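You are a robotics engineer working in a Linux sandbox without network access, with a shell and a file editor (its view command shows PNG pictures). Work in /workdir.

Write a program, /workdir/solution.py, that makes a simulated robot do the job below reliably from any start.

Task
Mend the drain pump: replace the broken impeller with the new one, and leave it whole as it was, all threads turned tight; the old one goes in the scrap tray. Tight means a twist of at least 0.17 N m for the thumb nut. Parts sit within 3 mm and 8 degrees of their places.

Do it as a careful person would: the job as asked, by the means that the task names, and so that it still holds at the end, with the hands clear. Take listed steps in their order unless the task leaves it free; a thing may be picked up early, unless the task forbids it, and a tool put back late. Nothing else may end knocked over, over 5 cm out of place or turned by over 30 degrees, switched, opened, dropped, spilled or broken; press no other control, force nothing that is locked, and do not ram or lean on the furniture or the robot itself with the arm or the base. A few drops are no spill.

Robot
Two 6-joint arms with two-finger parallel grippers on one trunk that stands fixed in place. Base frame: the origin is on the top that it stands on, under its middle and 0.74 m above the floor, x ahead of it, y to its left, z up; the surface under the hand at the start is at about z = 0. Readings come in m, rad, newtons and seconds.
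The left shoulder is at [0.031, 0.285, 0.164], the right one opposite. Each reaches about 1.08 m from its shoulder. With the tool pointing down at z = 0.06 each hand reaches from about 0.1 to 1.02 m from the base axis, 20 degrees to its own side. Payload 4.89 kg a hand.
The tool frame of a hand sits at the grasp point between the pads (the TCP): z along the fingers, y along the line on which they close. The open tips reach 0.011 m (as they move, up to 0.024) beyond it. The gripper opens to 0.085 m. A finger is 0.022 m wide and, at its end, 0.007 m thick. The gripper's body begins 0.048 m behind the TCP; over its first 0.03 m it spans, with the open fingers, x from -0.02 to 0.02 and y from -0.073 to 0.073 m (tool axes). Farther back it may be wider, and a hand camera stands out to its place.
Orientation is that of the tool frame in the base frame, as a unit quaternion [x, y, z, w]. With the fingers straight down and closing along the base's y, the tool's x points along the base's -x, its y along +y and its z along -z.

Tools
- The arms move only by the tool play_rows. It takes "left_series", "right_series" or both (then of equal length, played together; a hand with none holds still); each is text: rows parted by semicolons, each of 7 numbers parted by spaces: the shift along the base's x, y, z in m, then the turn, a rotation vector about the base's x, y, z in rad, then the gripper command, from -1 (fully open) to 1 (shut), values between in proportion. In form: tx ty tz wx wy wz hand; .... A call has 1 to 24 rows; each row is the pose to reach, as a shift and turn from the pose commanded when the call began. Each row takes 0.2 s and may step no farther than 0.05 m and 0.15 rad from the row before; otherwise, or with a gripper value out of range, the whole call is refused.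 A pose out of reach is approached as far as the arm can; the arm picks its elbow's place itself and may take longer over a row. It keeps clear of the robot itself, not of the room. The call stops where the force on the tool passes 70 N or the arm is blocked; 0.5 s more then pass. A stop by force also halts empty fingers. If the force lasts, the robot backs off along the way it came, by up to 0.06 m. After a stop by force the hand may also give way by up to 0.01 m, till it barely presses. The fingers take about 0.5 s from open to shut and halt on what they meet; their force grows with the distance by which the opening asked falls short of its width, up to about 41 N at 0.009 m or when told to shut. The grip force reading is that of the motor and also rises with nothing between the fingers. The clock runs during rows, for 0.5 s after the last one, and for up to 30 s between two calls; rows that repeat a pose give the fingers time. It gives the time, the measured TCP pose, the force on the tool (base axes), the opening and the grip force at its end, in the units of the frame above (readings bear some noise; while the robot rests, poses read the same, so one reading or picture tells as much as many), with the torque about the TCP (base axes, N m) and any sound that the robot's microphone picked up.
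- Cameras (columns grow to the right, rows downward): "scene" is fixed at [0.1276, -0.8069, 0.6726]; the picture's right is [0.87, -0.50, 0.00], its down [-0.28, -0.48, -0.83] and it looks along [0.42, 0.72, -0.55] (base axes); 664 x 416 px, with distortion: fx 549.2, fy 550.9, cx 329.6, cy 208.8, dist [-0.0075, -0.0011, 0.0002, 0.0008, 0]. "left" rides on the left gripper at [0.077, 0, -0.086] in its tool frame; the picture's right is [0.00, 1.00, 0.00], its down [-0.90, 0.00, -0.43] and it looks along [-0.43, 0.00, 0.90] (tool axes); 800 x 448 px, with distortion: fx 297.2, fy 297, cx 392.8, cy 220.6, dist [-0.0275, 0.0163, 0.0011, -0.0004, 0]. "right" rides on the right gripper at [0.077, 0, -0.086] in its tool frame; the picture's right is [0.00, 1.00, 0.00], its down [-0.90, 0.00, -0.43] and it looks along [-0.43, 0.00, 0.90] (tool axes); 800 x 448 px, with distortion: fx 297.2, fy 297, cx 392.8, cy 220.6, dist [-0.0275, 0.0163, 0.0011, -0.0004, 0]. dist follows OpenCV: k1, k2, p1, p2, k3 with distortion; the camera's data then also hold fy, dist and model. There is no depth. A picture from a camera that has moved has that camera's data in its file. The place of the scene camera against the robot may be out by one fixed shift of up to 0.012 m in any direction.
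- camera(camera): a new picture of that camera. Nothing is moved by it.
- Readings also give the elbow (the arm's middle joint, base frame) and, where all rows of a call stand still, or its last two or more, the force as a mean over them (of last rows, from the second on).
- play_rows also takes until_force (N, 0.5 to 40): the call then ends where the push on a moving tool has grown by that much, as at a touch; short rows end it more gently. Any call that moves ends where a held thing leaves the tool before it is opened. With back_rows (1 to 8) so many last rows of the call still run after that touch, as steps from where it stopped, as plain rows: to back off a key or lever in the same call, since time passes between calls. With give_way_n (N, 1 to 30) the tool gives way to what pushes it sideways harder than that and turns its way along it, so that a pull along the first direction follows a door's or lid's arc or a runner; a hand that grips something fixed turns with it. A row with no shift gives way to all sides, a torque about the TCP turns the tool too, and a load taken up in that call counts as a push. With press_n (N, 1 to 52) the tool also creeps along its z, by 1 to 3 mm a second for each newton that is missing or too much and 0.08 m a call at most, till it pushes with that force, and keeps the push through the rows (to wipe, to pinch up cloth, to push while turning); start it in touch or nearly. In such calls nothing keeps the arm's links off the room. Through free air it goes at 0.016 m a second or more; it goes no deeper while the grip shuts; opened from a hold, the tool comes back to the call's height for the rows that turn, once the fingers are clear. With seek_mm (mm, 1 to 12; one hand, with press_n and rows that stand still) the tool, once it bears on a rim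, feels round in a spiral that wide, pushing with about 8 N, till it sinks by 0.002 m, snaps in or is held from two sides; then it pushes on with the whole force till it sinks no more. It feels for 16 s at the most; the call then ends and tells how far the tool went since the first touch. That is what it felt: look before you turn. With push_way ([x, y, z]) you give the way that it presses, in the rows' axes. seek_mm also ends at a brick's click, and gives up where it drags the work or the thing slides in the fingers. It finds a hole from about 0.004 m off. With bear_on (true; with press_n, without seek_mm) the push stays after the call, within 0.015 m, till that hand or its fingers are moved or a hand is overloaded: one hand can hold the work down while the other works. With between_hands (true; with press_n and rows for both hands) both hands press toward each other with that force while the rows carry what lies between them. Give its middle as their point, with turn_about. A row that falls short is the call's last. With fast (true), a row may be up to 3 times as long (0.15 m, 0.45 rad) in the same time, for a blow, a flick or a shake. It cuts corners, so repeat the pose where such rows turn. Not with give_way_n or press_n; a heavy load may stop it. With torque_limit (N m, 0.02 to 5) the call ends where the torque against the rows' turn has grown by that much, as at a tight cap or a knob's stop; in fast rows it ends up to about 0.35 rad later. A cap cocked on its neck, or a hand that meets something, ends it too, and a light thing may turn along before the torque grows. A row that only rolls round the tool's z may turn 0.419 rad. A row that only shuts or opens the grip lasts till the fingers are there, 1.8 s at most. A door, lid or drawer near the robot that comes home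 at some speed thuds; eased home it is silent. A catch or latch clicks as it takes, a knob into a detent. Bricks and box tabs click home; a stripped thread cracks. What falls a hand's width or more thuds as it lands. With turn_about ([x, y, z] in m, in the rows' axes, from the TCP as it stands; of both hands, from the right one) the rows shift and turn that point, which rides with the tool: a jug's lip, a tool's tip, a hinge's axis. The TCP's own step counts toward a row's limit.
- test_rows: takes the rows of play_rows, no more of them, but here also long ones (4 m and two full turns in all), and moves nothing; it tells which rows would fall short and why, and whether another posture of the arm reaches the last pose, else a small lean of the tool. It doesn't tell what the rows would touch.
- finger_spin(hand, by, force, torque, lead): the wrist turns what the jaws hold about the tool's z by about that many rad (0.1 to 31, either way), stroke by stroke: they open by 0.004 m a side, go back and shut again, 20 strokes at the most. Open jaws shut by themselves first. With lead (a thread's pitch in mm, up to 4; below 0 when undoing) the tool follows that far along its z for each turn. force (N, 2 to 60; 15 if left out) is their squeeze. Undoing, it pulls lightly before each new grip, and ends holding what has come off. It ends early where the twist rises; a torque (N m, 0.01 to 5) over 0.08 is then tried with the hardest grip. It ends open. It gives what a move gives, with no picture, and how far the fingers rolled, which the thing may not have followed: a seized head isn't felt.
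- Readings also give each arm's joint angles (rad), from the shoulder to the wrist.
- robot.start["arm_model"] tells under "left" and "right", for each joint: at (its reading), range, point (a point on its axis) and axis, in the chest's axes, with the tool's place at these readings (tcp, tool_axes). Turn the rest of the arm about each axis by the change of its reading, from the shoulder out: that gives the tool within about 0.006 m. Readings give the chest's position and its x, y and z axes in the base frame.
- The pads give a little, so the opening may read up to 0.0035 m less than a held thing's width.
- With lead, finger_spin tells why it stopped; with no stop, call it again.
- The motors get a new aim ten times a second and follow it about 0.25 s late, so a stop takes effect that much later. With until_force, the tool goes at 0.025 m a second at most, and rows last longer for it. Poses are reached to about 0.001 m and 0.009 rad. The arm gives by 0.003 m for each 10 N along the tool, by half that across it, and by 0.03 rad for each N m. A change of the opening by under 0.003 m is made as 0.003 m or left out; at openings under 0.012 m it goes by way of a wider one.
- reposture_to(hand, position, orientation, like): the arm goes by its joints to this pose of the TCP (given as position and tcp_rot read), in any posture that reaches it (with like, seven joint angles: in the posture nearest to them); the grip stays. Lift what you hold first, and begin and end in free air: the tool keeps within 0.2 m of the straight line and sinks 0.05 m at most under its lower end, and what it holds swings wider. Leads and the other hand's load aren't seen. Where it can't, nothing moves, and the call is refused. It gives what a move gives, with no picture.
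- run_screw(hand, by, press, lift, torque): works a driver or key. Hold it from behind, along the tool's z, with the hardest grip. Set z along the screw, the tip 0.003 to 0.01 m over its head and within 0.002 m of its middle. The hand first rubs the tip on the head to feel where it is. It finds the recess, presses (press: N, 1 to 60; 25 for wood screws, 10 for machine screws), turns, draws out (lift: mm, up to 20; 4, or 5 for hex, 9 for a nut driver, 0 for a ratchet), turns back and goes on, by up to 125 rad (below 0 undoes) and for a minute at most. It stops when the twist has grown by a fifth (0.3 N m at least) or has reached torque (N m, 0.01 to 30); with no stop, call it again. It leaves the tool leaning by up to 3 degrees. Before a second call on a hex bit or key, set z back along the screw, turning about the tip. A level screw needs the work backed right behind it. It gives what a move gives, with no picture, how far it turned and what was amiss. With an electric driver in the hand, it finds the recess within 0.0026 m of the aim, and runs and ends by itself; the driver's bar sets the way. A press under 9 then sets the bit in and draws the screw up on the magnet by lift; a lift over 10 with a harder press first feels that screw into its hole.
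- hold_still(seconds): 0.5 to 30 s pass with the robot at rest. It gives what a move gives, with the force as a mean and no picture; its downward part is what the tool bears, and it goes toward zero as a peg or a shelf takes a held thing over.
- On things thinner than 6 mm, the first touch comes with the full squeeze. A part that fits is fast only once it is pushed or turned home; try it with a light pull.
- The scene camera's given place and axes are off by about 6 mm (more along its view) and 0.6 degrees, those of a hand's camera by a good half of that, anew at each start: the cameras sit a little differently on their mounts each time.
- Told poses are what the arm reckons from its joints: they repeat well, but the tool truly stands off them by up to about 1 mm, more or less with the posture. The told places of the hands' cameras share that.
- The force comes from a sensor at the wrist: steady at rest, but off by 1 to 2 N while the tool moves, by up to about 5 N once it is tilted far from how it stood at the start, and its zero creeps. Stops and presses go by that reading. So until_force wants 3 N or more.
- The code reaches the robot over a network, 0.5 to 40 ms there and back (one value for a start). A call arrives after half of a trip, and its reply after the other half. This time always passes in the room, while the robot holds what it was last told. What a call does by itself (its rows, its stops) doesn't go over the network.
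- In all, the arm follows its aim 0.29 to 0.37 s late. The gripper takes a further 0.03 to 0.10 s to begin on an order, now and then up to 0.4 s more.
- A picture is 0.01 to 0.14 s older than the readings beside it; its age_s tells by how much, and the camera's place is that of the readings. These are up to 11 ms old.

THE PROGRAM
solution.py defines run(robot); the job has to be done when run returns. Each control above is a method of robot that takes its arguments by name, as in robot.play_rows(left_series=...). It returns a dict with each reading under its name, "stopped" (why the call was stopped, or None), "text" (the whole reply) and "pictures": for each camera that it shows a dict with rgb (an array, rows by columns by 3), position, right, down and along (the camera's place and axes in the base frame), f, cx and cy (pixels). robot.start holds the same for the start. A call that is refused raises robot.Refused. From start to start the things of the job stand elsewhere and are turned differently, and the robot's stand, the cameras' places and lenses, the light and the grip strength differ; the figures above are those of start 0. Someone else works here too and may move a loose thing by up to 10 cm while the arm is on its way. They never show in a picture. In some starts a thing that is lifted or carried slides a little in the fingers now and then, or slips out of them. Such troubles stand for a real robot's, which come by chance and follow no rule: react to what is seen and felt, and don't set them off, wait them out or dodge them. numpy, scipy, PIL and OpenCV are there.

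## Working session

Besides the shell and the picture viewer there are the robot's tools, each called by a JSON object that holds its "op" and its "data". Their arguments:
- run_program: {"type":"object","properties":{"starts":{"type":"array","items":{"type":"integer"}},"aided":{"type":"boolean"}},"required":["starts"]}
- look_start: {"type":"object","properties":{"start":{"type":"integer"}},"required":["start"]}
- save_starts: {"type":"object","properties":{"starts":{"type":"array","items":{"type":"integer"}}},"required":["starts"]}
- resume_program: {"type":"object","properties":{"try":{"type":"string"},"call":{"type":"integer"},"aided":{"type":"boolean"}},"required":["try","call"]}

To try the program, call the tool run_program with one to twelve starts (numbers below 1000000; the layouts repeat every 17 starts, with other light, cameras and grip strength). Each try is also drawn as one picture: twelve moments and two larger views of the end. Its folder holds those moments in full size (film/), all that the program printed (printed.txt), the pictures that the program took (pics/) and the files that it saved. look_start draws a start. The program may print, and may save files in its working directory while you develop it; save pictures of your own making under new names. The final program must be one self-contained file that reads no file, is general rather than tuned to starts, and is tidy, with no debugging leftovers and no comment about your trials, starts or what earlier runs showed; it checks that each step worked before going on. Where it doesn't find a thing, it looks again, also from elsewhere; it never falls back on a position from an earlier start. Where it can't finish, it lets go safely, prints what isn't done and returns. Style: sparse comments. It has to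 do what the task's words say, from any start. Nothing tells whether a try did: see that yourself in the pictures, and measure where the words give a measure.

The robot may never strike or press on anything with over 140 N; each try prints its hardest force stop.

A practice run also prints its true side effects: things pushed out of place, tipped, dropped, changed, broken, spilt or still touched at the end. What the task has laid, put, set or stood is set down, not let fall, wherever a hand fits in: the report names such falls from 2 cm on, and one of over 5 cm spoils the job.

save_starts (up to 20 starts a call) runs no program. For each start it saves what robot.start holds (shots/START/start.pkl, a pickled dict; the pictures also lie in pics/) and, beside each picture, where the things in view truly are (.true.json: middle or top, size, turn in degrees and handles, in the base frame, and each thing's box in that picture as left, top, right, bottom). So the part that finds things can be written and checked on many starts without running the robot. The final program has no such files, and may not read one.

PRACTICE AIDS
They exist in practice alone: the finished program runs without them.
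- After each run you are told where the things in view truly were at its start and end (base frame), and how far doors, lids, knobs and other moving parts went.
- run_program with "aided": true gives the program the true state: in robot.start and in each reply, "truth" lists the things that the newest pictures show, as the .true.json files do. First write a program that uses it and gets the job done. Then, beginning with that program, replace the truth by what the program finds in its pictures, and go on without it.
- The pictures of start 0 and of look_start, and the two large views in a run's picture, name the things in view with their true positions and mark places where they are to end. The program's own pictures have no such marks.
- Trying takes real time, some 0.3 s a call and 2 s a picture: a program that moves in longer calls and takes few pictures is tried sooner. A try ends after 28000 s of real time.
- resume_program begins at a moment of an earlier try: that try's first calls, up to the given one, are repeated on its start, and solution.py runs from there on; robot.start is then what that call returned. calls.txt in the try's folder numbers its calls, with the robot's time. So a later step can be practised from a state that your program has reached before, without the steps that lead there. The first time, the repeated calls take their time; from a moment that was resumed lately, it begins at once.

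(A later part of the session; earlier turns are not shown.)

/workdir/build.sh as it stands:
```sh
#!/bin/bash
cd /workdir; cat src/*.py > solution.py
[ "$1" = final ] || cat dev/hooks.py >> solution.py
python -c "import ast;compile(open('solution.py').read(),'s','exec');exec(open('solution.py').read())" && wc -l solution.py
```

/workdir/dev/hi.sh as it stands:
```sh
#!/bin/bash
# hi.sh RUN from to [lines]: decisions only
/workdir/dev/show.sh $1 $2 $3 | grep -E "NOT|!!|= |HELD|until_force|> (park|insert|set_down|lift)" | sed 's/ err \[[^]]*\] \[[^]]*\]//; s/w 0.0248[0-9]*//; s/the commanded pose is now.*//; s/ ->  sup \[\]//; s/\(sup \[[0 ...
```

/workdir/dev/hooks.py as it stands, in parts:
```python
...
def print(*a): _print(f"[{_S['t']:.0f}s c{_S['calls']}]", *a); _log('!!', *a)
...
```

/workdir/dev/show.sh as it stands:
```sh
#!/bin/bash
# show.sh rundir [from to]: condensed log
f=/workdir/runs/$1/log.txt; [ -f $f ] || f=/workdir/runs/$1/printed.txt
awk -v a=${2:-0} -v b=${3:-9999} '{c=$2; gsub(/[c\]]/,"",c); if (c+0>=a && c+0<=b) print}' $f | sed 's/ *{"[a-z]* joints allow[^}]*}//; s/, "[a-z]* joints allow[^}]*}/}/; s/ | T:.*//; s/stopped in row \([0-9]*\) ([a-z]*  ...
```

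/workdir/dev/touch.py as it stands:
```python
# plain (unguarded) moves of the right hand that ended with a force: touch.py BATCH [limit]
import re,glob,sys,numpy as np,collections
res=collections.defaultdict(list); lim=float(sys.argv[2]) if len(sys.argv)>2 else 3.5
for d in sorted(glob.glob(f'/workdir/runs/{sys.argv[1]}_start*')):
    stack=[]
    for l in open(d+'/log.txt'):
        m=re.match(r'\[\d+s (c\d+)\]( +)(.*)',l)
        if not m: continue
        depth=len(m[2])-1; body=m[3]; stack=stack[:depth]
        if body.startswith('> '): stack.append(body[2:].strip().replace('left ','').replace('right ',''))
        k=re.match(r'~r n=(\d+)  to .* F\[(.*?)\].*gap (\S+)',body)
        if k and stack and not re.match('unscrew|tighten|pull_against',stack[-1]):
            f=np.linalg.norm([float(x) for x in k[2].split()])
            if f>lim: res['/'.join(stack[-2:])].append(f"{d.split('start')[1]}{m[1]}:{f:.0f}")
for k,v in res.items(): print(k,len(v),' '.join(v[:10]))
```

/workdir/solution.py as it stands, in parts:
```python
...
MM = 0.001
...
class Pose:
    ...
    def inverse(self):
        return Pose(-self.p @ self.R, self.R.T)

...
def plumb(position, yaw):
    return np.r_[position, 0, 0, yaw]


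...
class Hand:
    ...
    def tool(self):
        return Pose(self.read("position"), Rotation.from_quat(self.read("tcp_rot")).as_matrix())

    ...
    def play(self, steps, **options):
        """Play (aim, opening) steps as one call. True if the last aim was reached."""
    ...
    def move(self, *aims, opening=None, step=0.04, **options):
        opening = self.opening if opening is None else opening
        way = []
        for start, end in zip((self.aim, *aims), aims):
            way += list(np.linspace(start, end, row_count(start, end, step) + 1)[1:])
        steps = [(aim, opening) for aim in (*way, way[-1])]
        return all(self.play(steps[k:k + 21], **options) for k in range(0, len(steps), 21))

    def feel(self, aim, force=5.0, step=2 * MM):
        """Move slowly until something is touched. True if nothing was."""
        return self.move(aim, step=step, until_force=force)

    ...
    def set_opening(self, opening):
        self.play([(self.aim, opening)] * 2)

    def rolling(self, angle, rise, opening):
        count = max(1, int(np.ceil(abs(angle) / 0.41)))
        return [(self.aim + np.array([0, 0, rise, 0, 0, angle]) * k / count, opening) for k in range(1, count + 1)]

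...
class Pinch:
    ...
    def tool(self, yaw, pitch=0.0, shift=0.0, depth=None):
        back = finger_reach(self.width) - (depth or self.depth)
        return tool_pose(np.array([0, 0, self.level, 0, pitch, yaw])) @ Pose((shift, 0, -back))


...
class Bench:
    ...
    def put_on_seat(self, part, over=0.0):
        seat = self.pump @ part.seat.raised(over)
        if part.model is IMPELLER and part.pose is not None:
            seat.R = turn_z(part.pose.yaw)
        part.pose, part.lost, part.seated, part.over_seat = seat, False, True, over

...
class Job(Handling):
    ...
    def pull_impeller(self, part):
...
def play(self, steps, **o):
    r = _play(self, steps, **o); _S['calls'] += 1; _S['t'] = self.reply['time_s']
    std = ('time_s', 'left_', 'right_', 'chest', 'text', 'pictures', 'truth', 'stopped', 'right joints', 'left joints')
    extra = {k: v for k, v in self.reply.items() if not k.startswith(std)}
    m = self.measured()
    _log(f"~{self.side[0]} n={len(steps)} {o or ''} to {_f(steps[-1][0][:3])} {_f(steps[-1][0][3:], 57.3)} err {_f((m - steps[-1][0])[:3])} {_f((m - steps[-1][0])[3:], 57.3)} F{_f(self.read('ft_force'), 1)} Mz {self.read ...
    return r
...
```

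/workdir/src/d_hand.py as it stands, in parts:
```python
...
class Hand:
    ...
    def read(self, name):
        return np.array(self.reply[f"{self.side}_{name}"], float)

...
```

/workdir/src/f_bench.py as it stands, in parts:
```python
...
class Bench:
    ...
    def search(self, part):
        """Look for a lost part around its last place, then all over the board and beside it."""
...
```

```bash
cd /workdir && cat > dev/audit.py <<'EOF'
import re,sys,glob
for d in sorted(glob.glob(f'/workdir/runs/{sys.argv[1]}_start*')):
    L=open(d+'/log.txt').read().split('\n'); tw={}; cur=None; imp=[]; on=False; free=[]
    for l in L:
        m=re.search(r'> tighten (\w+)',l)
        if m: cur=m[1][0]
        if '> inspect' in l: cur=None
        m=re.search(r'Mz (\S+) gap ([\d.]+)',l)
        if cur and m:
            if float(m[2])<27: tw[cur]=float(m[1])
            else: free.append(float(m[1]))
        if '> fit_impeller' in l: on=True
        if '> grasp housing' in l: on=False
        m=re.search(r"~r n=\d+ (\{.*?\})? to .*?err \[(.*?)\].* F\[(.*?)\].*gap ([\d.]+)",l)
        if on and m:
            o=eval(m[1] or '{}'); fz=float(m[3].split()[2])
            if o.get('until_force')==5: imp.append(f'{float(m[2].split()[2])-1.5:.1f}')
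            elif 'seek_mm' in o: imp.append('seek')
            elif o.get('press_n',0)>30: imp.append(f'P{fz:.0f}')
            elif fz<-2.5: imp.append(f'pull{-fz:.1f}')
    z=sum(free)/len(free)
    F=max(sum(float(x)**2 for x in re.search(r' F\[(.*?)\]',l)[1].split())**.5 for l in L if ' F[' in l)
    last=[l for l in L if '= measure_pump' in l][-1]
    print(d.split('start')[1],f"twist {tw['l']-z:.2f} {tw['r']-z:.2f}",*imp,f'maxF {F:.0f}',re.search(r'housing\S+ \S+ \S+',last)[0],'seeks',sum('seek_mm' in l for l in L))
EOF
python dev/audit.py 030; python dev/touch.py 030 6; dev/hi.sh 030_start118 84 104 9; dev/hi.sh 030_start118 126 142 5;  dev/hi.sh 030_start118 283 298 5
```

```text
112 twist 0.38 0.31 13.6 seek 3.3 P48 pull5.5 pull3.0 maxF 49 housing[0.0 -1.0 -0.1]-0.4 seeks 1
113 twist 0.36 0.31 11.8 seek 1.0 P47 pull3.0 pull6.8 maxF 48 housing[-0.7 -1.8 -0.0]-1.4 seeks 1
114 twist 0.31 0.28 0.8 P47 pull5.5 maxF 48 housing[-0.3 -0.3 -0.0]0.1 seeks 0
115 twist 0.34 0.29 0.5 P47 pull3.1 pull6.3 maxF 48 housing[-0.8 1.1 -0.1]0.1 seeks 0
116 twist 0.48 0.27 0.1 P47 pull5.5 maxF 48 housing[-0.1 0.5 0.0]-0.4 seeks 0
117 twist 0.33 0.28 0.7 P47 pull2.6 pull6.0 maxF 48 housing[0.2 0.2 0.1]-0.9 seeks 2
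118 twist 0.26 0.27 14.6 seek 2.7 P48 pull2.9 pull6.2 maxF 49 housing[-0.3 -0.9 0.1]-0.8 seeks 1
119 twist 0.34 0.29 13.7 seek 0.7 P44 pull5.7 maxF 45 housing[0.1 -0.6 -0.1]-1.1 seeks 1
120 twist 0.42 0.33 0.5 P45 pull4.2 maxF 46 housing[-1.0 0.7 -0.0]-0.0 seeks 0
121 twist 0.36 0.27 12.0 seek 1.2 P46 pull3.3 pull5.5 maxF 47 housing[-0.7 0.5 0.0]-0.2 seeks 1
122 twist 0.37 0.28 13.2 seek 2.1 P45 pull2.7 pull5.7 maxF 47 housing[-0.4 -0.1 0.0]-0.4 seeks 1
123 twist 0.32 0.27 0.1 P45 pull3.5 pull9.3 maxF 46 housing[0.1 -0.3 -0.2]-0.5 seeks 0
fit_nut thumb nut 10 112c274:7 112c319:7 114c270:7 115c266:7 115c317:7 116c317:7 118c365:6 118c366:7 120c269:6 123c277:6
fit_impeller new impeller 6 113c225:7 115c190:6 117c190:6 118c268:6 120c194:6 123c196:9
[c84] ~r n=7 {'until_force': 6.5} to [394.7 -16.0 160.6] [0.0 0.0 0.0] F[0.2 -0.5 -0.5] Mz -0.01 gap 24.1 
[c84] > park left thumb nut
[c87] = follow_slide left thumb nut -> sup [0.75, 0.76, 0.76] in hand [-0.7 -1.1 27.9] [0.2 0.2 -0.3]
[c87] > set_down left thumb nut
[c89] ~r n=9 {'until_force': 5.0} to [263.8 -31.7 44.4] [0.2 -0.2 10.0] F[0.4 0.1 0.1] Mz 0.0 gap 0.0 NOT r5 the held thing left the tool; 
[c89] !! Trying again: the left thumb nut slipped from the fingers.
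[c98] = hunt left thumb nut -> sup [0.81, 0.81, 0.81] merit 0.79 [264.3 -33.1 8.5] yaw -0.1 tilt 0.0
[c98] = plan_grip left thumb nut [264.3 -33.1 36.0] [0.0 0.0 9.9] in part [0.0 0.0 27.5] 
[c101] = spot left thumb nut -> True sup [0.76, 0.75] [263.6 -33.1 8.5] yaw 10.0 tilt 0.0
[c127] = hold clamp plate in hand [0.7 -0.4 24.3] [0.0 0.5 89.9]
[c127] > lift clamp plate
[c128] ~r n=14 {'until_force': 6.5} to [395.3 -71.8 164.5] [0.0 0.0 90.1] F[0.4 -0.7 -1.1] Mz -0.01 gap 48.1 
[c128] > park clamp plate
[c129] ~r n=2 to [395.3 -71.8 170.5] [0.0 0.0 90.1] F[-0.2 -0.2 -0.4] Mz -0.01 gap 10.4 NOT r2 the held thing left the tool; 
[c283] ~r n=3 {'until_force': 6.5} to [285.7 -226.4 77.5] [0.0 0.0 0.2] F[0.2 0.2 0.1] Mz 0.0 gap 31.9 
[c283] > insert housing
[c285] ~r n=14 to [395.0 -70.8 196.4] [-0.1 0.2 0.0] F[-0.1 0.1 -0.2] Mz 0.0 gap 0.0 NOT r6 the held thing left the tool; 
[c285] !! Trying again: the housing slipped from the fingers.
[c294] = measure_pump -> True sup [0.73] [395.4 -71.8 8.5] yaw -0.1 tilt 0.0 new imp[0.0 0.0 -0.0]-90.0
```

View /workdir/runs/030_start118/film.png

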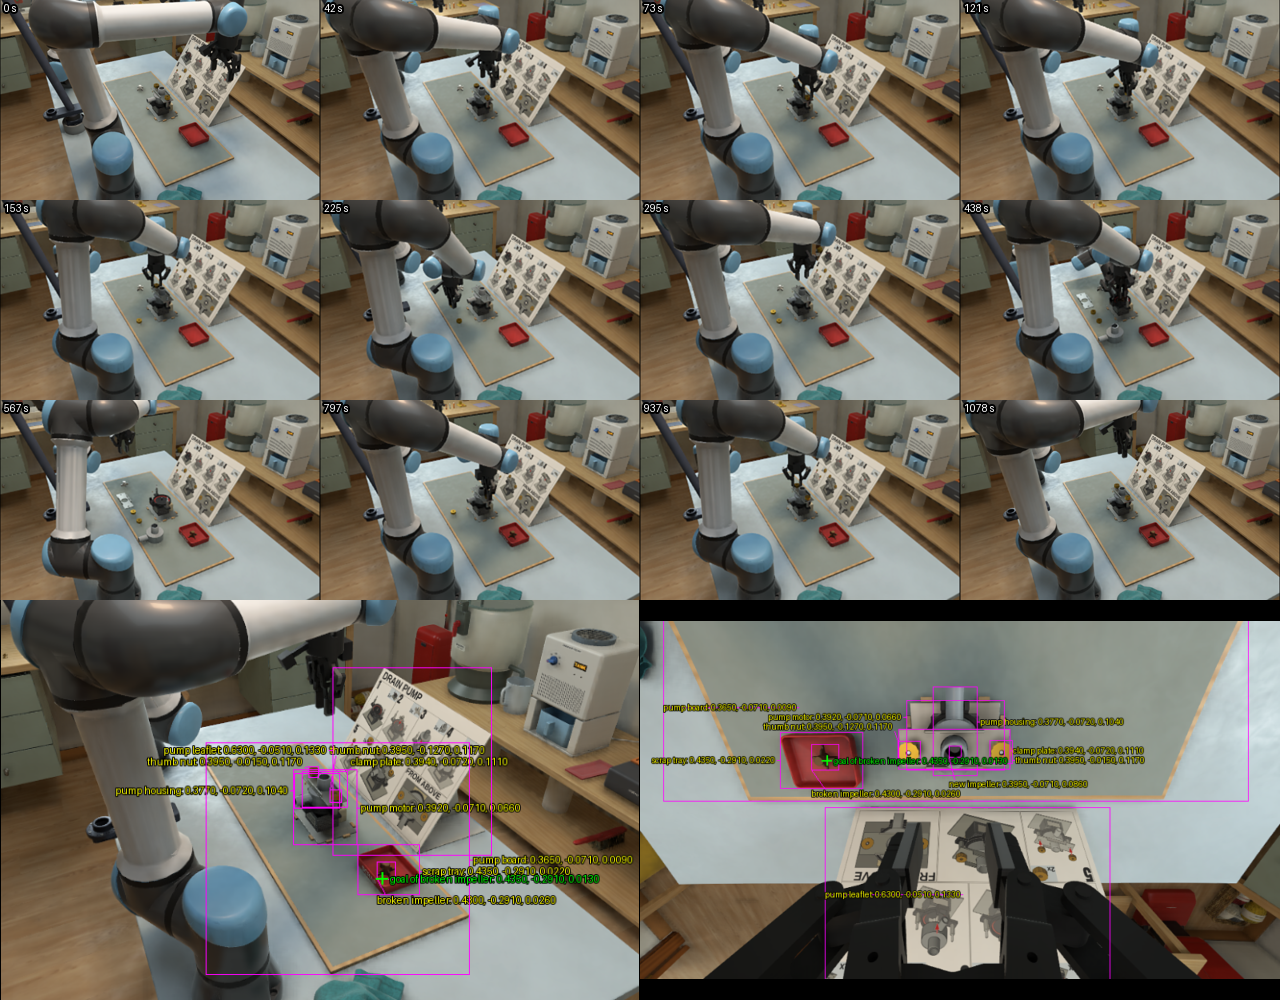

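```bash
cd /workdir && ./build.sh final && cp solution.py /tmp/solution_final.py && awk 'length>120' solution.py | wc -l; grep -nE "open\(|pickle|truth|imwrite|development|trial|start [0-9]|_log" solution.py; grep -n "#" solution.py | grep -v -- "-----" | cut -c1-140; md5sum solution.py
```

```text
1543 solution.py
0
431:# An aim is (x, y, z, lean about x, lean about y, yaw); its yaw may run past half a turn.
652:BOARD = np.array([[-0.18, -0.39], [0.12, 0.39]])  # from the pump's axis
656:LOW_LEAN = (-0.62, 0.97)  # about y, next to the floor, where the camera is in the way
658:ARM_BASES = (((0.06, -0.42), 0.28), ((0.06, 0.42), 0.33))  # and how near the right hand can work to each
664:SNAP = 3.5 * MM  # the impeller slides onto the shaft to about here, then has to be pressed
667:STROKE = 2.62  # half the wrist's swing
942:        if part.radius < 0.03:  # small parts show too few edges to tell their lie at once
0cae6448f81404e333221993484e2c0f  solution.py
```

{"op": "run_program", "data": {"starts": [124,125,126,127,128,129,130,131,132,133,134,135], "aided": false}}

```text
start 124: the program ran to its end; ended at 793 s after 443 calls; force stops 0; side effects: none; picture: runs/031_start124/film.png
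truly, at the start (base frame, m): pump housing middle [0.376, -0.07, 0.104], turned -90.0 degrees; clamp plate middle [0.394, -0.07, 0.111], turned -90.0 degrees; new impeller middle [0.346, 0.043, 0.022], turned -144.0 degrees; thumb nut middle [0.394, -0.014, 0.117], turned -90.0 degrees; thumb nut middle [0.394, -0.126, 0.117], turned -90.0 degrees; scrap tray top [0.434, -0.29, 0.013], turned -90.0 degrees; pump leaflet middle [0.634, -0.084, 0.133], turned -90.0 degrees; pump motor middle [0.391, -0.07, 0.066], turned -90.0 degrees; scrap tray middle [0.434, -0.29, 0.022], turned -90.0 degrees; pump board middle [0.364, -0.07, 0.009], turned -90.0 degrees
truly, at the end (base frame, m): pump housing middle [0.376, -0.068, 0.104], turned -90.0 degrees; clamp plate middle [0.393, -0.068, 0.111], turned -90.0 degrees; new impeller middle [0.394, -0.068, 0.086], turned -90.0 degrees; thumb nut middle [0.394, -0.012, 0.117], turned 72.0 degrees; thumb nut middle [0.394, -0.124, 0.117], turned 101.0 degrees; broken impeller middle [0.432, -0.29, 0.026], turned 180.0 degrees; scrap tray top [0.434, -0.289, 0.013], turned -90.0 degrees; pump motor middle [0.391, -0.068, 0.066], turned -90.0 degrees; pump board middle [0.364, -0.069, 0.009], turned -90.0 degrees; pump leaflet middle [0.634, -0.084, 0.133], turned -90.0 degrees; scrap tray middle [0.434, -0.289, 0.022], turned -90.0 degrees
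The pump is mended.

start 125: the program ran to its end; ended at 793 s after 447 calls; force stops 0; side effects: none; picture: runs/031_start125/film.png
truly, at the start (base frame, m): pump housing middle [0.376, -0.07, 0.104], turned -90.0 degrees; clamp plate middle [0.394, -0.07, 0.111], turned -90.0 degrees; new impeller middle [0.399, 0.085, 0.022], turned 137.0 degrees; thumb nut middle [0.394, -0.014, 0.117], turned -90.0 degrees; thumb nut middle [0.394, -0.126, 0.117], turned -90.0 degrees; scrap tray top [0.434, -0.29, 0.013], turned -90.0 degrees; pump leaflet middle [0.627, -0.053, 0.133], turned -90.0 degrees; scrap tray middle [0.434, -0.29, 0.022], turned -90.0 degrees; pump motor middle [0.391, -0.07, 0.066], turned -90.0 degrees
truly, at the end (base frame, m): pump housing middle [0.376, -0.071, 0.104], turned -90.0 degrees; clamp plate middle [0.394, -0.071, 0.111], turned -91.0 degrees; new impeller middle [0.395, -0.071, 0.086], turned 0.0 degrees; thumb nut middle [0.395, -0.015, 0.117], turned 61.0 degrees; thumb nut middle [0.394, -0.127, 0.117], turned 93.0 degrees; broken impeller middle [0.433, -0.291, 0.026], turned 179.0 degrees; scrap tray top [0.434, -0.291, 0.013], turned -90.0 degrees; pump motor middle [0.392, -0.071, 0.066], turned -91.0 degrees; pump board middle [0.365, -0.071, 0.009], turned -90.0 degrees; pump leaflet middle [0.627, -0.053, 0.133], turned -90.0 degrees; scrap tray middle [0.434, -0.291, 0.022], turned -90.0 degrees
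The pump is mended.

start 126: the program ran to its end; ended at 812 s after 452 calls; force stops 0; side effects: none; picture: runs/031_start126/film.png
truly, at the start (base frame, m): pump housing middle [0.376, -0.07, 0.104], turned -90.0 degrees; clamp plate middle [0.394, -0.07, 0.111], turned -90.0 degrees; new impeller middle [0.375, 0.071, 0.022], turned -106.0 degrees; thumb nut middle [0.394, -0.014, 0.117], turned -90.0 degrees; thumb nut middle [0.394, -0.126, 0.117], turned -90.0 degrees; scrap tray top [0.434, -0.29, 0.013], turned -90.0 degrees; pump leaflet middle [0.634, -0.068, 0.133], turned -90.0 degrees; scrap tray middle [0.434, -0.29, 0.022], turned -90.0 degrees; pump motor middle [0.391, -0.07, 0.066], turned -90.0 degrees; pump board middle [0.364, -0.07, 0.009], turned -90.0 degrees
truly, at the end (base frame, m): pump housing middle [0.376, -0.069, 0.104], turned -90.0 degrees; clamp plate middle [0.393, -0.069, 0.111], turned -90.0 degrees; new impeller middle [0.394, -0.068, 0.086], turned -1.0 degrees; thumb nut middle [0.394, -0.012, 0.117], turned 66.0 degrees; thumb nut middle [0.394, -0.124, 0.117], turned 99.0 degrees; broken impeller middle [0.431, -0.288, 0.026], turned 180.0 degrees; scrap tray top [0.434, -0.289, 0.013], turned -90.0 degrees; pump motor middle [0.391, -0.068, 0.066], turned -90.0 degrees; pump board middle [0.364, -0.069, 0.009], turned -90.0 degrees; pump leaflet middle [0.634, -0.068, 0.133], turned -90.0 degrees; scrap tray middle [0.434, -0.289, 0.022], turned -90.0 degrees
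The pump is mended.

start 127: the program ran to its end; ended at 805 s after 441 calls; force stops 0; side effects: none; picture: runs/031_start127/film.png
truly, at the start (base frame, m): pump housing middle [0.376, -0.07, 0.104], turned -90.0 degrees; clamp plate middle [0.394, -0.07, 0.111], turned -90.0 degrees; new impeller middle [0.414, 0.165, 0.022], turned 165.0 degrees; thumb nut middle [0.394, -0.014, 0.117], turned -90.0 degrees; thumb nut middle [0.394, -0.126, 0.117], turned -90.0 degrees; scrap tray top [0.434, -0.29, 0.013], turned -90.0 degrees; scrap tray middle [0.434, -0.29, 0.022], turned -90.0 degrees; pump leaflet middle [0.632, -0.07, 0.133], turned -90.0 degrees; pump motor middle [0.391, -0.07, 0.066], turned -90.0 degrees; pump board middle [0.364, -0.07, 0.009], turned -90.0 degrees
truly, at the end (base frame, m): pump housing middle [0.374, -0.072, 0.104], turned -90.0 degrees; clamp plate middle [0.392, -0.071, 0.111], turned -90.0 degrees; new impeller middle [0.393, -0.071, 0.086], turned -91.0 degrees; thumb nut middle [0.393, -0.015, 0.117], turned 66.0 degrees; thumb nut middle [0.393, -0.127, 0.117], turned 98.0 degrees; broken impeller middle [0.432, -0.291, 0.026], turned 179.0 degrees; scrap tray top [0.434, -0.291, 0.013], turned -90.0 degrees; pump motor middle [0.39, -0.071, 0.066], turned -90.0 degrees; pump board middle [0.364, -0.071, 0.009], turned -90.0 degrees; pump leaflet middle [0.632, -0.07, 0.133], turned -90.0 degrees; scrap tray middle [0.434, -0.291, 0.022], turned -90.0 degrees
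The pump is mended.

start 128: the program ran to its end; ended at 796 s after 433 calls; force stops 0; side effects: none; picture: runs/031_start128/film.png
truly, at the start (base frame, m): pump housing middle [0.376, -0.07, 0.104], turned -90.0 degrees; clamp plate middle [0.394, -0.07, 0.111], turned -90.0 degrees; new impeller middle [0.39, 0.193, 0.022], turned -53.0 degrees; thumb nut middle [0.394, -0.014, 0.117], turned -90.0 degrees; thumb nut middle [0.394, -0.126, 0.117], turned -90.0 degrees; scrap tray top [0.434, -0.29, 0.013], turned -90.0 degrees; pump leaflet middle [0.626, -0.063, 0.133], turned -90.0 degrees; scrap tray middle [0.434, -0.29, 0.022], turned -90.0 degrees; pump motor middle [0.391, -0.07, 0.066], turned -90.0 degrees
truly, at the end (base frame, m): pump housing middle [0.375, -0.07, 0.104], turned -90.0 degrees; clamp plate middle [0.392, -0.071, 0.111], turned -90.0 degrees; new impeller middle [0.393, -0.071, 0.086], turned 180.0 degrees; thumb nut middle [0.393, -0.015, 0.117], turned 91.0 degrees; thumb nut middle [0.393, -0.127, 0.117], turned 86.0 degrees; broken impeller middle [0.432, -0.291, 0.026], turned -179.0 degrees; scrap tray top [0.434, -0.29, 0.013], turned -90.0 degrees; pump motor middle [0.39, -0.071, 0.066], turned -90.0 degrees; pump board middle [0.364, -0.07, 0.009], turned -90.0 degrees; pump leaflet middle [0.626, -0.063, 0.133], turned -90.0 degrees; scrap tray middle [0.434, -0.29, 0.022], turned -90.0 degrees
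The pump is mended.

start 129: the program ran to its end; ended at 815 s after 438 calls; force stops 0; side effects: none; picture: runs/031_start129/film.png
truly, at the start (base frame, m): pump housing middle [0.376, -0.07, 0.104], turned -90.0 degrees; clamp plate middle [0.394, -0.07, 0.111], turned -90.0 degrees; new impeller middle [0.357, 0.075, 0.022], turned -81.0 degrees; thumb nut middle [0.394, -0.014, 0.117], turned -90.0 degrees; thumb nut middle [0.394, -0.126, 0.117], turned -90.0 degrees; scrap tray top [0.434, -0.29, 0.013], turned -90.0 degrees; pump leaflet middle [0.632, -0.07, 0.133], turned -90.0 degrees; scrap tray middle [0.434, -0.29, 0.022], turned -90.0 degrees; pump motor middle [0.391, -0.07, 0.066], turned -90.0 degrees; pump board middle [0.364, -0.07, 0.009], turned -90.0 degrees
truly, at the end (base frame, m): pump housing middle [0.375, -0.069, 0.104], turned -90.0 degrees; clamp plate middle [0.392, -0.068, 0.111], turned -90.0 degrees; new impeller middle [0.393, -0.069, 0.086], turned -180.0 degrees; thumb nut middle [0.393, -0.013, 0.117], turned 66.0 degrees; thumb nut middle [0.393, -0.125, 0.117], turned 96.0 degrees; broken impeller middle [0.432, -0.29, 0.026], turned 179.0 degrees; scrap tray top [0.434, -0.289, 0.013], turned -90.0 degrees; pump motor middle [0.39, -0.069, 0.066], turned -90.0 degrees; pump board middle [0.364, -0.069, 0.009], turned -90.0 degrees; pump leaflet middle [0.632, -0.07, 0.133], turned -90.0 degrees; scrap tray middle [0.434, -0.289, 0.022], turned -90.0 degrees
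The pump is mended.

start 130: the program ran to its end; ended at 1063 s after 548 calls; force stops 0; side effects: none; picture: runs/031_start130/film.png
truly, at the start (base frame, m): pump housing middle [0.376, -0.17, 0.104], turned -90.0 degrees; clamp plate middle [0.394, -0.17, 0.111], turned -90.0 degrees; new impeller middle [0.373, 0.037, 0.022], turned 28.0 degrees; thumb nut middle [0.394, -0.114, 0.117], turned -90.0 degrees; thumb nut middle [0.394, -0.226, 0.117], turned -90.0 degrees; scrap tray top [0.434, -0.39, 0.013], turned -90.0 degrees; pump leaflet middle [0.632, -0.17, 0.133], turned -90.0 degrees; pump motor middle [0.391, -0.17, 0.066], turned -90.0 degrees; pump board middle [0.364, -0.17, 0.009], turned -90.0 degrees; scrap tray middle [0.434, -0.39, 0.022], turned -90.0 degrees
truly, at the end (base frame, m): pump housing middle [0.375, -0.167, 0.104], turned -89.0 degrees; clamp plate middle [0.393, -0.168, 0.111], turned -91.0 degrees; new impeller middle [0.394, -0.169, 0.086], turned -91.0 degrees; thumb nut middle [0.395, -0.113, 0.117], turned 144.0 degrees; thumb nut middle [0.393, -0.225, 0.117], turned 69.0 degrees; broken impeller middle [0.433, -0.389, 0.026], turned 178.0 degrees; scrap tray top [0.434, -0.389, 0.013], turned -90.0 degrees; pump motor middle [0.391, -0.169, 0.066], turned -91.0 degrees; pump board middle [0.364, -0.169, 0.009], turned -90.0 degrees; pump leaflet middle [0.632, -0.17, 0.133], turned -90.0 degrees; scrap tray middle [0.434, -0.389, 0.022], turned -90.0 degrees
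Trying again: the left thumb nut slipped from the fingers.
Trying again: the broken impeller did not come off.
The pump is mended.

start 131: the program ran to its end; ended at 777 s after 443 calls; force stops 0; side effects: none; picture: runs/031_start131/film.png
truly, at the start (base frame, m): pump housing middle [0.376, -0.07, 0.104], turned -90.0 degrees; clamp plate middle [0.394, -0.07, 0.111], turned -90.0 degrees; new impeller middle [0.415, 0.182, 0.022], turned -103.0 degrees; thumb nut middle [0.394, -0.014, 0.117], turned -90.0 degrees; thumb nut middle [0.394, -0.126, 0.117], turned -90.0 degrees; scrap tray top [0.438, -0.208, 0.013], turned -168.0 degrees; scrap tray middle [0.438, -0.208, 0.022], turned -168.0 degrees; pump leaflet middle [0.632, -0.047, 0.133], turned -90.0 degrees; pump motor middle [0.391, -0.07, 0.066], turned -90.0 degrees; pump board middle [0.364, -0.07, 0.009], turned -90.0 degrees
truly, at the end (base frame, m): pump housing middle [0.375, -0.07, 0.104], turned -90.0 degrees; clamp plate middle [0.393, -0.07, 0.111], turned -91.0 degrees; new impeller middle [0.394, -0.07, 0.086], turned 89.0 degrees; thumb nut middle [0.395, -0.014, 0.117], turned 77.0 degrees; thumb nut middle [0.394, -0.126, 0.117], turned 86.0 degrees; broken impeller middle [0.439, -0.211, 0.026], turned -92.0 degrees; scrap tray top [0.438, -0.208, 0.013], turned -168.0 degrees; pump motor middle [0.391, -0.07, 0.066], turned -91.0 degrees; pump board middle [0.364, -0.07, 0.009], turned -90.0 degrees; pump leaflet middle [0.632, -0.047, 0.133], turned -90.0 degrees; scrap tray middle [0.438, -0.208, 0.022], turned -168.0 degrees
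The pump is mended.

start 132: the program ran to its end; ended at 855 s after 455 calls; force stops 0; side effects: none; picture: runs/031_start132/film.png
truly, at the start (base frame, m): pump housing middle [0.376, -0.12, 0.104], turned -90.0 degrees; clamp plate middle [0.394, -0.12, 0.111], turned -90.0 degrees; new impeller middle [0.361, 0.019, 0.022], turned -136.0 degrees; thumb nut middle [0.394, -0.064, 0.117], turned -90.0 degrees; thumb nut middle [0.394, -0.176, 0.117], turned -90.0 degrees; scrap tray top [0.434, -0.34, 0.013], turned -90.0 degrees; pump leaflet middle [0.632, -0.12, 0.133], turned -90.0 degrees; scrap tray middle [0.434, -0.34, 0.022], turned -90.0 degrees; pump motor middle [0.391, -0.12, 0.066], turned -90.0 degrees; pump board middle [0.364, -0.12, 0.009], turned -90.0 degrees
truly, at the end (base frame, m): pump housing middle [0.376, -0.12, 0.104], turned -90.0 degrees; clamp plate middle [0.394, -0.121, 0.111], turned -91.0 degrees; new impeller middle [0.395, -0.12, 0.086], turned 1.0 degrees; thumb nut middle [0.395, -0.064, 0.117], turned 57.0 degrees; thumb nut middle [0.394, -0.176, 0.117], turned 88.0 degrees; broken impeller middle [0.432, -0.339, 0.026], turned 179.0 degrees; scrap tray top [0.435, -0.34, 0.013], turned -90.0 degrees; pump motor middle [0.392, -0.12, 0.066], turned -91.0 degrees; pump board middle [0.365, -0.12, 0.009], turned -90.0 degrees; pump leaflet middle [0.632, -0.12, 0.133], turned -90.0 degrees; scrap tray middle [0.435, -0.34, 0.022], turned -90.0 degrees
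The pump is mended.

start 133: the program ran to its end; ended at 825 s after 434 calls; force stops 0; side effects: none; picture: runs/031_start133/film.png
truly, at the start (base frame, m): pump housing middle [0.376, -0.07, 0.104], turned -90.0 degrees; clamp plate middle [0.394, -0.07, 0.111], turned -90.0 degrees; new impeller middle [0.343, 0.045, 0.022], turned -155.0 degrees; thumb nut middle [0.394, -0.014, 0.117], turned -90.0 degrees; thumb nut middle [0.394, -0.126, 0.117], turned -90.0 degrees; scrap tray top [0.434, -0.29, 0.013], turned -90.0 degrees; scrap tray middle [0.434, -0.29, 0.022], turned -90.0 degrees; pump leaflet middle [0.632, -0.07, 0.133], turned -90.0 degrees; pump motor middle [0.391, -0.07, 0.066], turned -90.0 degrees; pump board middle [0.364, -0.07, 0.009], turned -90.0 degrees
truly, at the end (base frame, m): pump housing middle [0.375, -0.071, 0.104], turned -91.0 degrees; clamp plate middle [0.393, -0.071, 0.111], turned -90.0 degrees; new impeller middle [0.394, -0.071, 0.086], turned -90.0 degrees; thumb nut middle [0.394, -0.015, 0.117], turned 66.0 degrees; thumb nut middle [0.393, -0.127, 0.117], turned 88.0 degrees; broken impeller middle [0.432, -0.29, 0.026], turned 179.0 degrees; scrap tray top [0.434, -0.29, 0.013], turned -90.0 degrees; pump motor middle [0.391, -0.071, 0.066], turned -90.0 degrees; pump board middle [0.364, -0.07, 0.009], turned -90.0 degrees; pump leaflet middle [0.632, -0.07, 0.133], turned -90.0 degrees; scrap tray middle [0.434, -0.29, 0.022], turned -90.0 degrees
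The pump is mended.

start 134: the program ran to its end; ended at 810 s after 427 calls; force stops 0; side effects: none; picture: runs/031_start134/film.png
truly, at the start (base frame, m): pump housing middle [0.376, -0.07, 0.104], turned -90.0 degrees; clamp plate middle [0.394, -0.07, 0.111], turned -90.0 degrees; new impeller middle [0.381, 0.109, 0.022], turned 104.0 degrees; thumb nut middle [0.394, -0.014, 0.117], turned -90.0 degrees; thumb nut middle [0.394, -0.126, 0.117], turned -90.0 degrees; scrap tray top [0.388, -0.218, 0.013], turned -100.0 degrees; pump leaflet middle [0.632, -0.07, 0.133], turned -90.0 degrees; pump motor middle [0.391, -0.07, 0.066], turned -90.0 degrees
truly, at the end (base frame, m): pump housing middle [0.375, -0.07, 0.104], turned -90.0 degrees; clamp plate middle [0.392, -0.07, 0.111], turned -90.0 degrees; new impeller middle [0.393, -0.069, 0.086], turned 0.0 degrees; thumb nut middle [0.393, -0.013, 0.117], turned 76.0 degrees; thumb nut middle [0.393, -0.125, 0.117], turned 95.0 degrees; broken impeller middle [0.387, -0.217, 0.026], turned -150.0 degrees; scrap tray top [0.388, -0.218, 0.013], turned -100.0 degrees; pump motor middle [0.39, -0.069, 0.066], turned -90.0 degrees; pump board middle [0.364, -0.07, 0.009], turned -90.0 degrees; pump leaflet middle [0.632, -0.07, 0.133], turned -90.0 degrees; scrap tray middle [0.388, -0.218, 0.022], turned -100.0 degrees
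The pump is mended.

start 135: the program ran to its end; ended at 816 s after 452 calls; force stops 0; side effects: none; picture: runs/031_start135/film.png
truly, at the start (base frame, m): pump housing middle [0.376, -0.07, 0.104], turned -90.0 degrees; clamp plate middle [0.394, -0.07, 0.111], turned -90.0 degrees; new impeller middle [0.375, 0.152, 0.022], turned -72.0 degrees; thumb nut middle [0.394, -0.014, 0.117], turned -90.0 degrees; thumb nut middle [0.394, -0.126, 0.117], turned -90.0 degrees; scrap tray top [0.434, -0.29, 0.013], turned -90.0 degrees; pump leaflet middle [0.63, -0.051, 0.133], turned -91.0 degrees; scrap tray middle [0.434, -0.29, 0.022], turned -90.0 degrees; pump motor middle [0.391, -0.07, 0.066], turned -90.0 degrees
truly, at the end (base frame, m): pump housing middle [0.375, -0.072, 0.104], turned -90.0 degrees; clamp plate middle [0.392, -0.072, 0.111], turned -90.0 degrees; new impeller middle [0.393, -0.071, 0.086], turned -180.0 degrees; thumb nut middle [0.394, -0.015, 0.117], turned 65.0 degrees; thumb nut middle [0.393, -0.127, 0.117], turned 96.0 degrees; broken impeller middle [0.432, -0.291, 0.026], turned 179.0 degrees; scrap tray top [0.434, -0.291, 0.013], turned -90.0 degrees; pump motor middle [0.39, -0.071, 0.066], turned -90.0 degrees; pump board middle [0.364, -0.071, 0.009], turned -90.0 degrees; pump leaflet middle [0.63, -0.051, 0.133], turned -91.0 degrees; scrap tray middle [0.434, -0.291, 0.022], turned -90.0 degrees
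The pump is mended.
```

View /workdir/runs/031_start130/film.png

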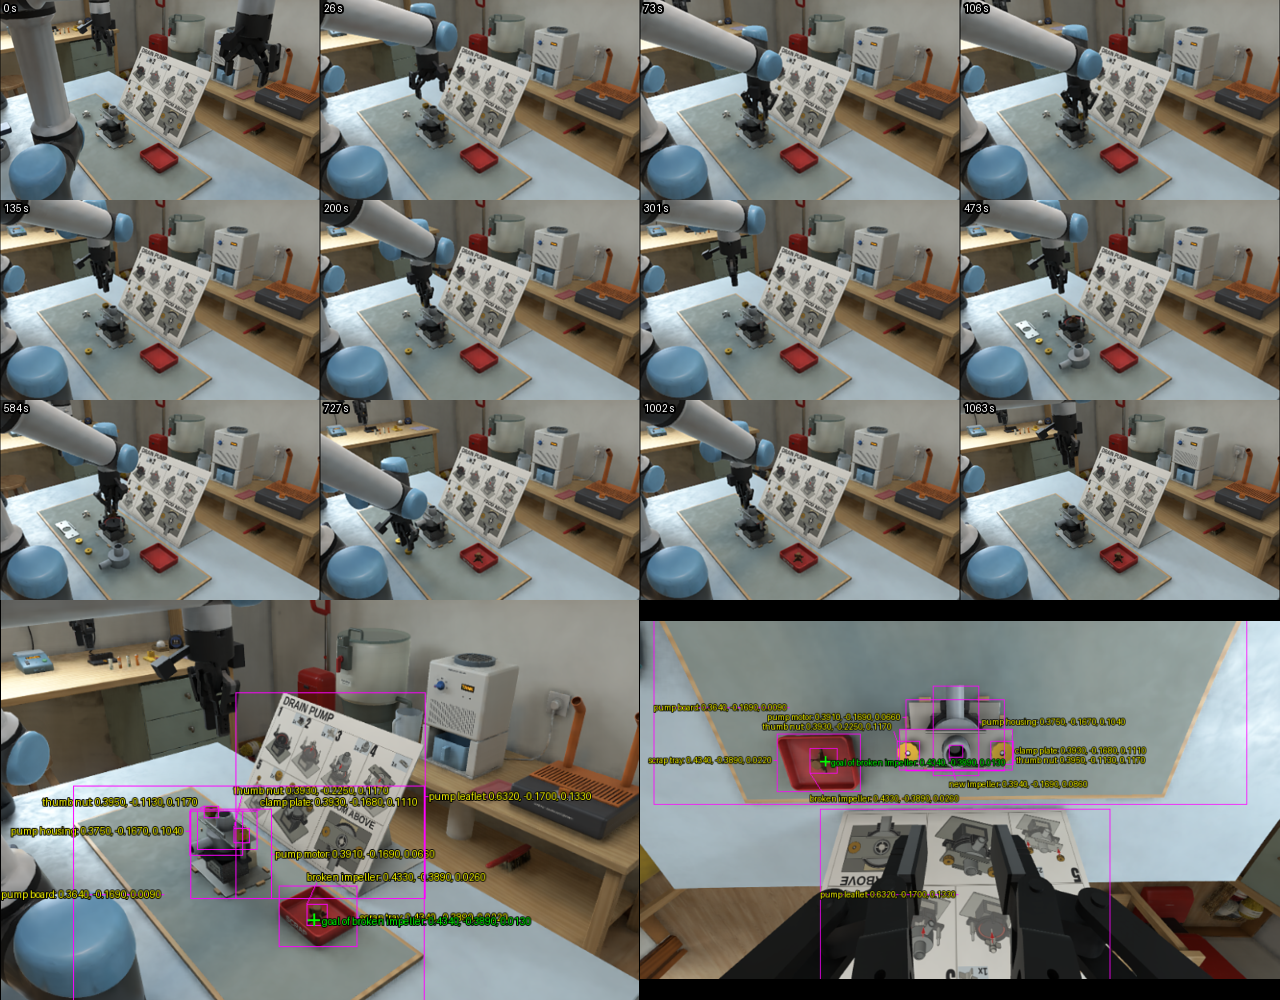

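```bash
cd /workdir; awk '{printf "%s%s ", ($4=="camera"?"C":""), $1 ($4=="camera"?"@"int($2):"")} END{print ""}' runs/031_start130/calls.txt | tr ' ' '\n' | grep C | tr '\n' ' '; echo; tail -2 runs/031_start130/calls.txt; ls runs/031_start130/pics | wc -l; cat dev/resume.py | head -30
cat src/*.py > solution.py && cat >> solution.py <<'EOF'

def run(robot):
    h = Hand(robot, "right")
    for name, (x, y) in (('left', (0.3945, -0.113)), ('right', (0.3935, -0.225))):
        h.move(plumb((x, y, 0.2), 2.0), opening=0.034); h.move(plumb((x, y, 0.155), 2.0), step=0.02)
        z = []
        for _ in range(4): h.move(h.aim); z.append(h.read('moment')[2])
        h.feel(plumb((x, y, 0.1365), 2.0), 6, 4 * MM); h.set_opening(0); out = []
        for k in range(5):
            h.play(h.rolling(-0.05, 0, 0.0)); out.append(round(float(h.read('moment')[2] - np.mean(z)), 2))
        print(name, 'twist at 3-degree steps', out, 'gap', h.gap)
        h.set_opening(0.034); h.move(plumb((x, y, 0.2), h.aim[5]))
EOF
```

```text
C6@11 C8@15 C10@19 C12@21 C14@23 C16@26 C18@29 C22@43 C24@46 C46@118 C50@124 C58@135 C60@138 C82@209 C86@215 C88@219 C90@222 C92@224 C95@260 C97@263 C99@266 C101@268 C104@303 C106@306 C108@309 C110@311 C113@338 C115@341 C117@344 C119@346 C122@380 C125@384 C133@399 C137@405 C145@417 C148@422 C152@426 C156@434 C164@447 C166@450 C170@454 C174@461 C182@472 C184@476 C187@480 C191@484 C226@534 C228@537 C230@541 C234@545 C266@592 C273@602 C274@602 C276@607 C278@613 C282@617 C286@625 C298@642 C300@644 C303@651 C307@656 C311@661 C320@684 C322@688 C324@695 C328@700 C332@706 C338@716 C340@719 C342@727 C346@731 C350@736 C356@743 C358@744 C360@747 C387@821 C389@828 C393@832 C397@837 C403@845 C405@846 C407@849 C438@926 C440@929 C472@960 C475@964 C499@990 C502@994 C515@1013 C518@1017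 C532@1039 C535@1043 C545@1058 C547@1061 
547 1061.4 s camera
548 1063.1 s play_rows
194
# resume.py RUN VIEW body.py : solution.py that restores the job's state from a saved view and runs body(job)
import sys, pickle, subprocess, numpy as np
run, view, body = sys.argv[1:4]
subprocess.run(['/workdir/build.sh'], stdout=subprocess.DEVNULL)
d = pickle.load(open(f'/workdir/runs/{run}/v{int(view):03d}.pkl', 'rb'))
L = lambda t: [x.tolist() if isinstance(x, np.ndarray) else x if isinstance(x, str) else float(x) if isinstance(x, float) else bool(x) for x in t]
state = dict(mount=L(d['mount']), pump=L(d['pump']), held=d['held'] and L(d['held']), parts={k: L(v) for k, v in d['parts'].items()}, mat=d['mat'].tolist())
open('/workdir/solution.py', 'a').write(f'''

_STATE = {state!r}
def restore(robot):
    job = Job(robot); s = _STATE
    job.mount, job.pump, job.mat_tint = Pose(*s['mount']), Pose(*s['pump']), np.array(s['mat'])
    for p in job.parts:
        if p.name in s['parts']:
            t = s['parts'][p.name]; p.pose, p.seated, p.lost, p.over_seat = Pose(*t[:2]), t[2], len(t) > 3 and t[3], t[4] if len(t) > 3 else 0.0
        if s['held'] and s['held'][0] == p.name: job.held, p.in_hand = p, Pose(*s['held'][1:])
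    return job
def finish(job, first):
    steps = job.steps()[first:]
    try:
        while steps:
            steps[0][1](); steps.pop(0)
        print("The pump is mended.")
    except (Stuck, Again) as trouble:
        print(f"Stopped: {{trouble}}. Not done: {{len(steps)}}")
    job.withdraw()
''' + open(body).read())
```

{"op": "resume_program", "data": {"try": "031_start130", "call": 548}}

```text
start 130: the program ran to its end; ended at 1099 s after 30 calls; force stops 0; side effects: none; picture: runs/032_start130/film.png
truly, at the start (base frame, m): pump housing middle [0.376, -0.17, 0.104], turned -90.0 degrees; clamp plate middle [0.394, -0.17, 0.111], turned -90.0 degrees; new impeller middle [0.373, 0.037, 0.022], turned 28.0 degrees; thumb nut middle [0.394, -0.114, 0.117], turned -90.0 degrees; thumb nut middle [0.394, -0.226, 0.117], turned -90.0 degrees; scrap tray top [0.434, -0.39, 0.013], turned -90.0 degrees; pump leaflet middle [0.632, -0.17, 0.133], turned -90.0 degrees; pump motor middle [0.391, -0.17, 0.066], turned -90.0 degrees; pump board middle [0.364, -0.17, 0.009], turned -90.0 degrees; scrap tray middle [0.434, -0.39, 0.022], turned -90.0 degrees
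truly, at the end (base frame, m): pump housing middle [0.375, -0.167, 0.104], turned -89.0 degrees; clamp plate middle [0.393, -0.168, 0.111], turned -91.0 degrees; new impeller middle [0.394, -0.169, 0.086], turned -91.0 degrees; thumb nut middle [0.394, -0.113, 0.117], turned 143.0 degrees; thumb nut middle [0.393, -0.225, 0.117], turned 59.0 degrees; broken impeller middle [0.433, -0.389, 0.026], turned 178.0 degrees; scrap tray top [0.434, -0.389, 0.013], turned -90.0 degrees; pump motor middle [0.391, -0.169, 0.066], turned -91.0 degrees; pump board middle [0.364, -0.169, 0.009], turned -90.0 degrees; scrap tray middle [0.434, -0.389, 0.022], turned -90.0 degrees; pump leaflet middle [0.632, -0.17, 0.133], turned -90.0 degrees
left twist at 3-degree steps [0.26, 0.21, 0.18, 0.12, 0.16] gap 0.0244
right twist at 3-degree steps [0.37, 0.36, 0.34, 0.4, 0.37] gap 0.0244
```

```bash
cd /workdir && ./build.sh >/dev/null && cat >> solution.py <<'EOF'

def run(robot):
    job = Job(robot); h = job.hand; h.opening = 0.0; h.zero = (0.0, 0.0)
    job.pump = Pose((*h.tool.p[:2], h.tool.p[2] - 0.105))
    job.put_on_seat(job.old); p = job.old
    def hold(part): part.in_hand, job.held = h.tool.inverse() @ part.pose, part
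    job.hold = hold
    try: job.pull_impeller(p); print('pulled')
    except Again as e: print(e)
EOF
```

```text
(no output)
```

{"op": "resume_program", "data": {"try": "031_start130", "call": 191}}

```text
start 130: the program ran to its end; ended at 529 s after 31 calls; force stops 0; side effects: none; picture: runs/033_start130/film.png
truly, at the start (base frame, m): pump housing middle [0.376, -0.17, 0.104], turned -90.0 degrees; clamp plate middle [0.394, -0.17, 0.111], turned -90.0 degrees; new impeller middle [0.373, 0.037, 0.022], turned 28.0 degrees; thumb nut middle [0.394, -0.114, 0.117], turned -90.0 degrees; thumb nut middle [0.394, -0.226, 0.117], turned -90.0 degrees; scrap tray top [0.434, -0.39, 0.013], turned -90.0 degrees; pump leaflet middle [0.632, -0.17, 0.133], turned -90.0 degrees; pump motor middle [0.391, -0.17, 0.066], turned -90.0 degrees; pump board middle [0.364, -0.17, 0.009], turned -90.0 degrees; scrap tray middle [0.434, -0.39, 0.022], turned -90.0 degrees
truly, at the end (base frame, m): pump housing middle [0.307, -0.31, 0.042], turned -89.0 degrees; clamp plate middle [0.263, -0.011, 0.016], turned -90.0 degrees; new impeller middle [0.373, 0.037, 0.022], turned 28.0 degrees; thumb nut middle [0.263, -0.129, 0.017], turned -119.0 degrees; thumb nut middle [0.264, -0.205, 0.017], turned 173.0 degrees; broken impeller middle [0.393, -0.169, 0.086], turned -90.0 degrees; scrap tray top [0.434, -0.39, 0.013], turned -90.0 degrees; pump motor middle [0.39, -0.169, 0.066], turned -90.0 degrees; pump board middle [0.364, -0.17, 0.009], turned -90.0 degrees; pump leaflet middle [0.632, -0.17, 0.133], turned -90.0 degrees; scrap tray middle [0.434, -0.39, 0.022], turned -90.0 degrees
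[529s c31] the broken impeller did not come off
```

```bash
cd /workdir && ./build.sh final && md5sum solution.py && grep "~" runs/033_start130/log.txt | sed 's/^\[[0-9]*s //; s/  */ /g; s/to \[[-0-9. ]* \([-0-9.]*\)\] \[[^]]*\]/z \1/; s/\(err \[[^]]*\]\) \[[^]]*\]/\1/; s/Mz [^ ]* //' | cut -c1-120 | sed -n '4,28p'; python - <<'EOF'
import re,glob
out=[]
for d in sorted(glob.glob('/workdir/runs/0[23][0348]_start*')):
    on=False; f=[]
    try: L=open(d+'/log.txt')
    except: continue
    for l in L:
        if '> pull_against' in l: on=True
        if '> scrap' in l: on=False
        m=re.search(r'~r .* F\[(.*?)\]',l)
        if on and m: f.append(-float(m[1].split()[2]))
    if f: out.append(round(max(f)))
print(sorted(out))
EOF
```

```text
1543 solution.py
0cae6448f81404e333221993484e2c0f  solution.py
c4] ~l n=8 z 107.4 err [-0.1 -0.3 0.3] F[1.3 0.8 -0.8] gap 60.4 
c5] ~l n=9 {'until_force': 5.0} z 85.4 err [-0.2 -0.3 10.7] F[1.1 -1.3 0.4] gap 60.4 NOT stopped in row 7 (left hand): t
c6] ~l n=2 z 93.1 err [0.0 0.0 2.9] F[1.4 -1.4 6.7] gap 60.4 
c7] ~l n=2 z 90.8 err [0.0 0.1 5.0] F[0.7 -1.2 11.5] gap 60.4 
c8] ~l n=2 z 89.8 err [0.0 0.1 5.9] F[0.4 -1.8 14.0] gap 60.7 
c9] ~l n=2 z 88.8 err [0.1 0.1 6.9] F[0.4 -1.6 16.1] gap 60.7 
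c10] ~r n=2 z 115.4 err [-0.1 -0.1 -2.0] F[1.2 0.1 -6.4] gap 14.9 
c11] ~r n=2 z 117.4 err [-0.1 -0.1 -4.0] F[1.6 0.4 -13.0] gap 14.9 
c12] ~l n=2 z 87.0 err [0.1 0.1 8.7] F[-0.1 -1.8 21.2] gap 61.2 
c13] ~l n=2 z 86.0 err [0.8 0.2 9.2] F[0.5 -0.6 22.2] gap 57.1 
c14] ~l n=2 z 85.0 err [0.7 0.1 10.1] F[2.7 -1.0 22.8] gap 56.9 
c15] ~r n=2 z 119.4 err [-0.1 -0.1 -5.9] F[1.6 0.3 -19.9] gap 14.9 
c16] ~l n=2 z 82.2 err [0.9 -0.3 12.4] F[2.1 -4.0 29.9] gap 57.1 
c17] ~l n=2 z 81.2 err [0.4 -0.9 12.3] F[0.2 -4.4 31.1] gap 57.1 
c18] ~l n=2 z 80.2 err [0.3 -0.9 13.1] F[-0.2 -5.7 32.6] gap 57.6 
c19] ~r n=2 z 121.4 err [-0.1 0.0 -8.0] F[2.4 0.7 -26.1] gap 14.9 
c20] ~l n=2 z 77.7 err [0.3 -1.0 15.3] F[-0.9 -6.3 40.0] gap 59.2 
c21] ~l n=2 z 76.7 err [0.3 -1.0 16.3] F[-0.9 -6.5 39.9] gap 59.2 NOT None 
c22] ~r n=4 z 113.4 err [-0.1 0.1 0.0] F[-1.1 -0.6 -0.5] gap 14.9 
c23] ~l n=2 z 107.4 err [-0.5 -1.5 -13.5] F[2.4 -8.6 6.5] gap 55.9 NOT None 
c24] ~l n=2 z 107.4 err [-0.2 2.7 -3.1] F[1.1 -0.7 -1.4] gap 60.7 NOT stopped in row 2 (left hand): the held thing left 
c25] ~l n=2 z 107.4 err [0.3 -0.1 -0.2] F[1.0 -0.2 -1.8] gap 60.7 
c26] ~l n=3 z 142.9 err [-0.3 0.1 -0.5] F[1.5 -0.1 -1.6] gap 60.7 
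c27] ~l n=5 z 188.4 err [-0.7 -0.3 -0.3] F[0.9 0.1 -1.2] gap 60.7 
c28] ~l n=9 z 268.4 err [0.5 -0.1 0.2] F[1.5 -0.1 0.3] gap 60.7 
[12, 12, 12, 12, 12, 12, 12, 12, 13, 13, 13, 18, 19, 19, 19, 19, 19, 19, 19, 19, 19, 19, 19, 19, 19, 19, 19, 20, 20, 20, 20, 20, 20, 24, 26]
```

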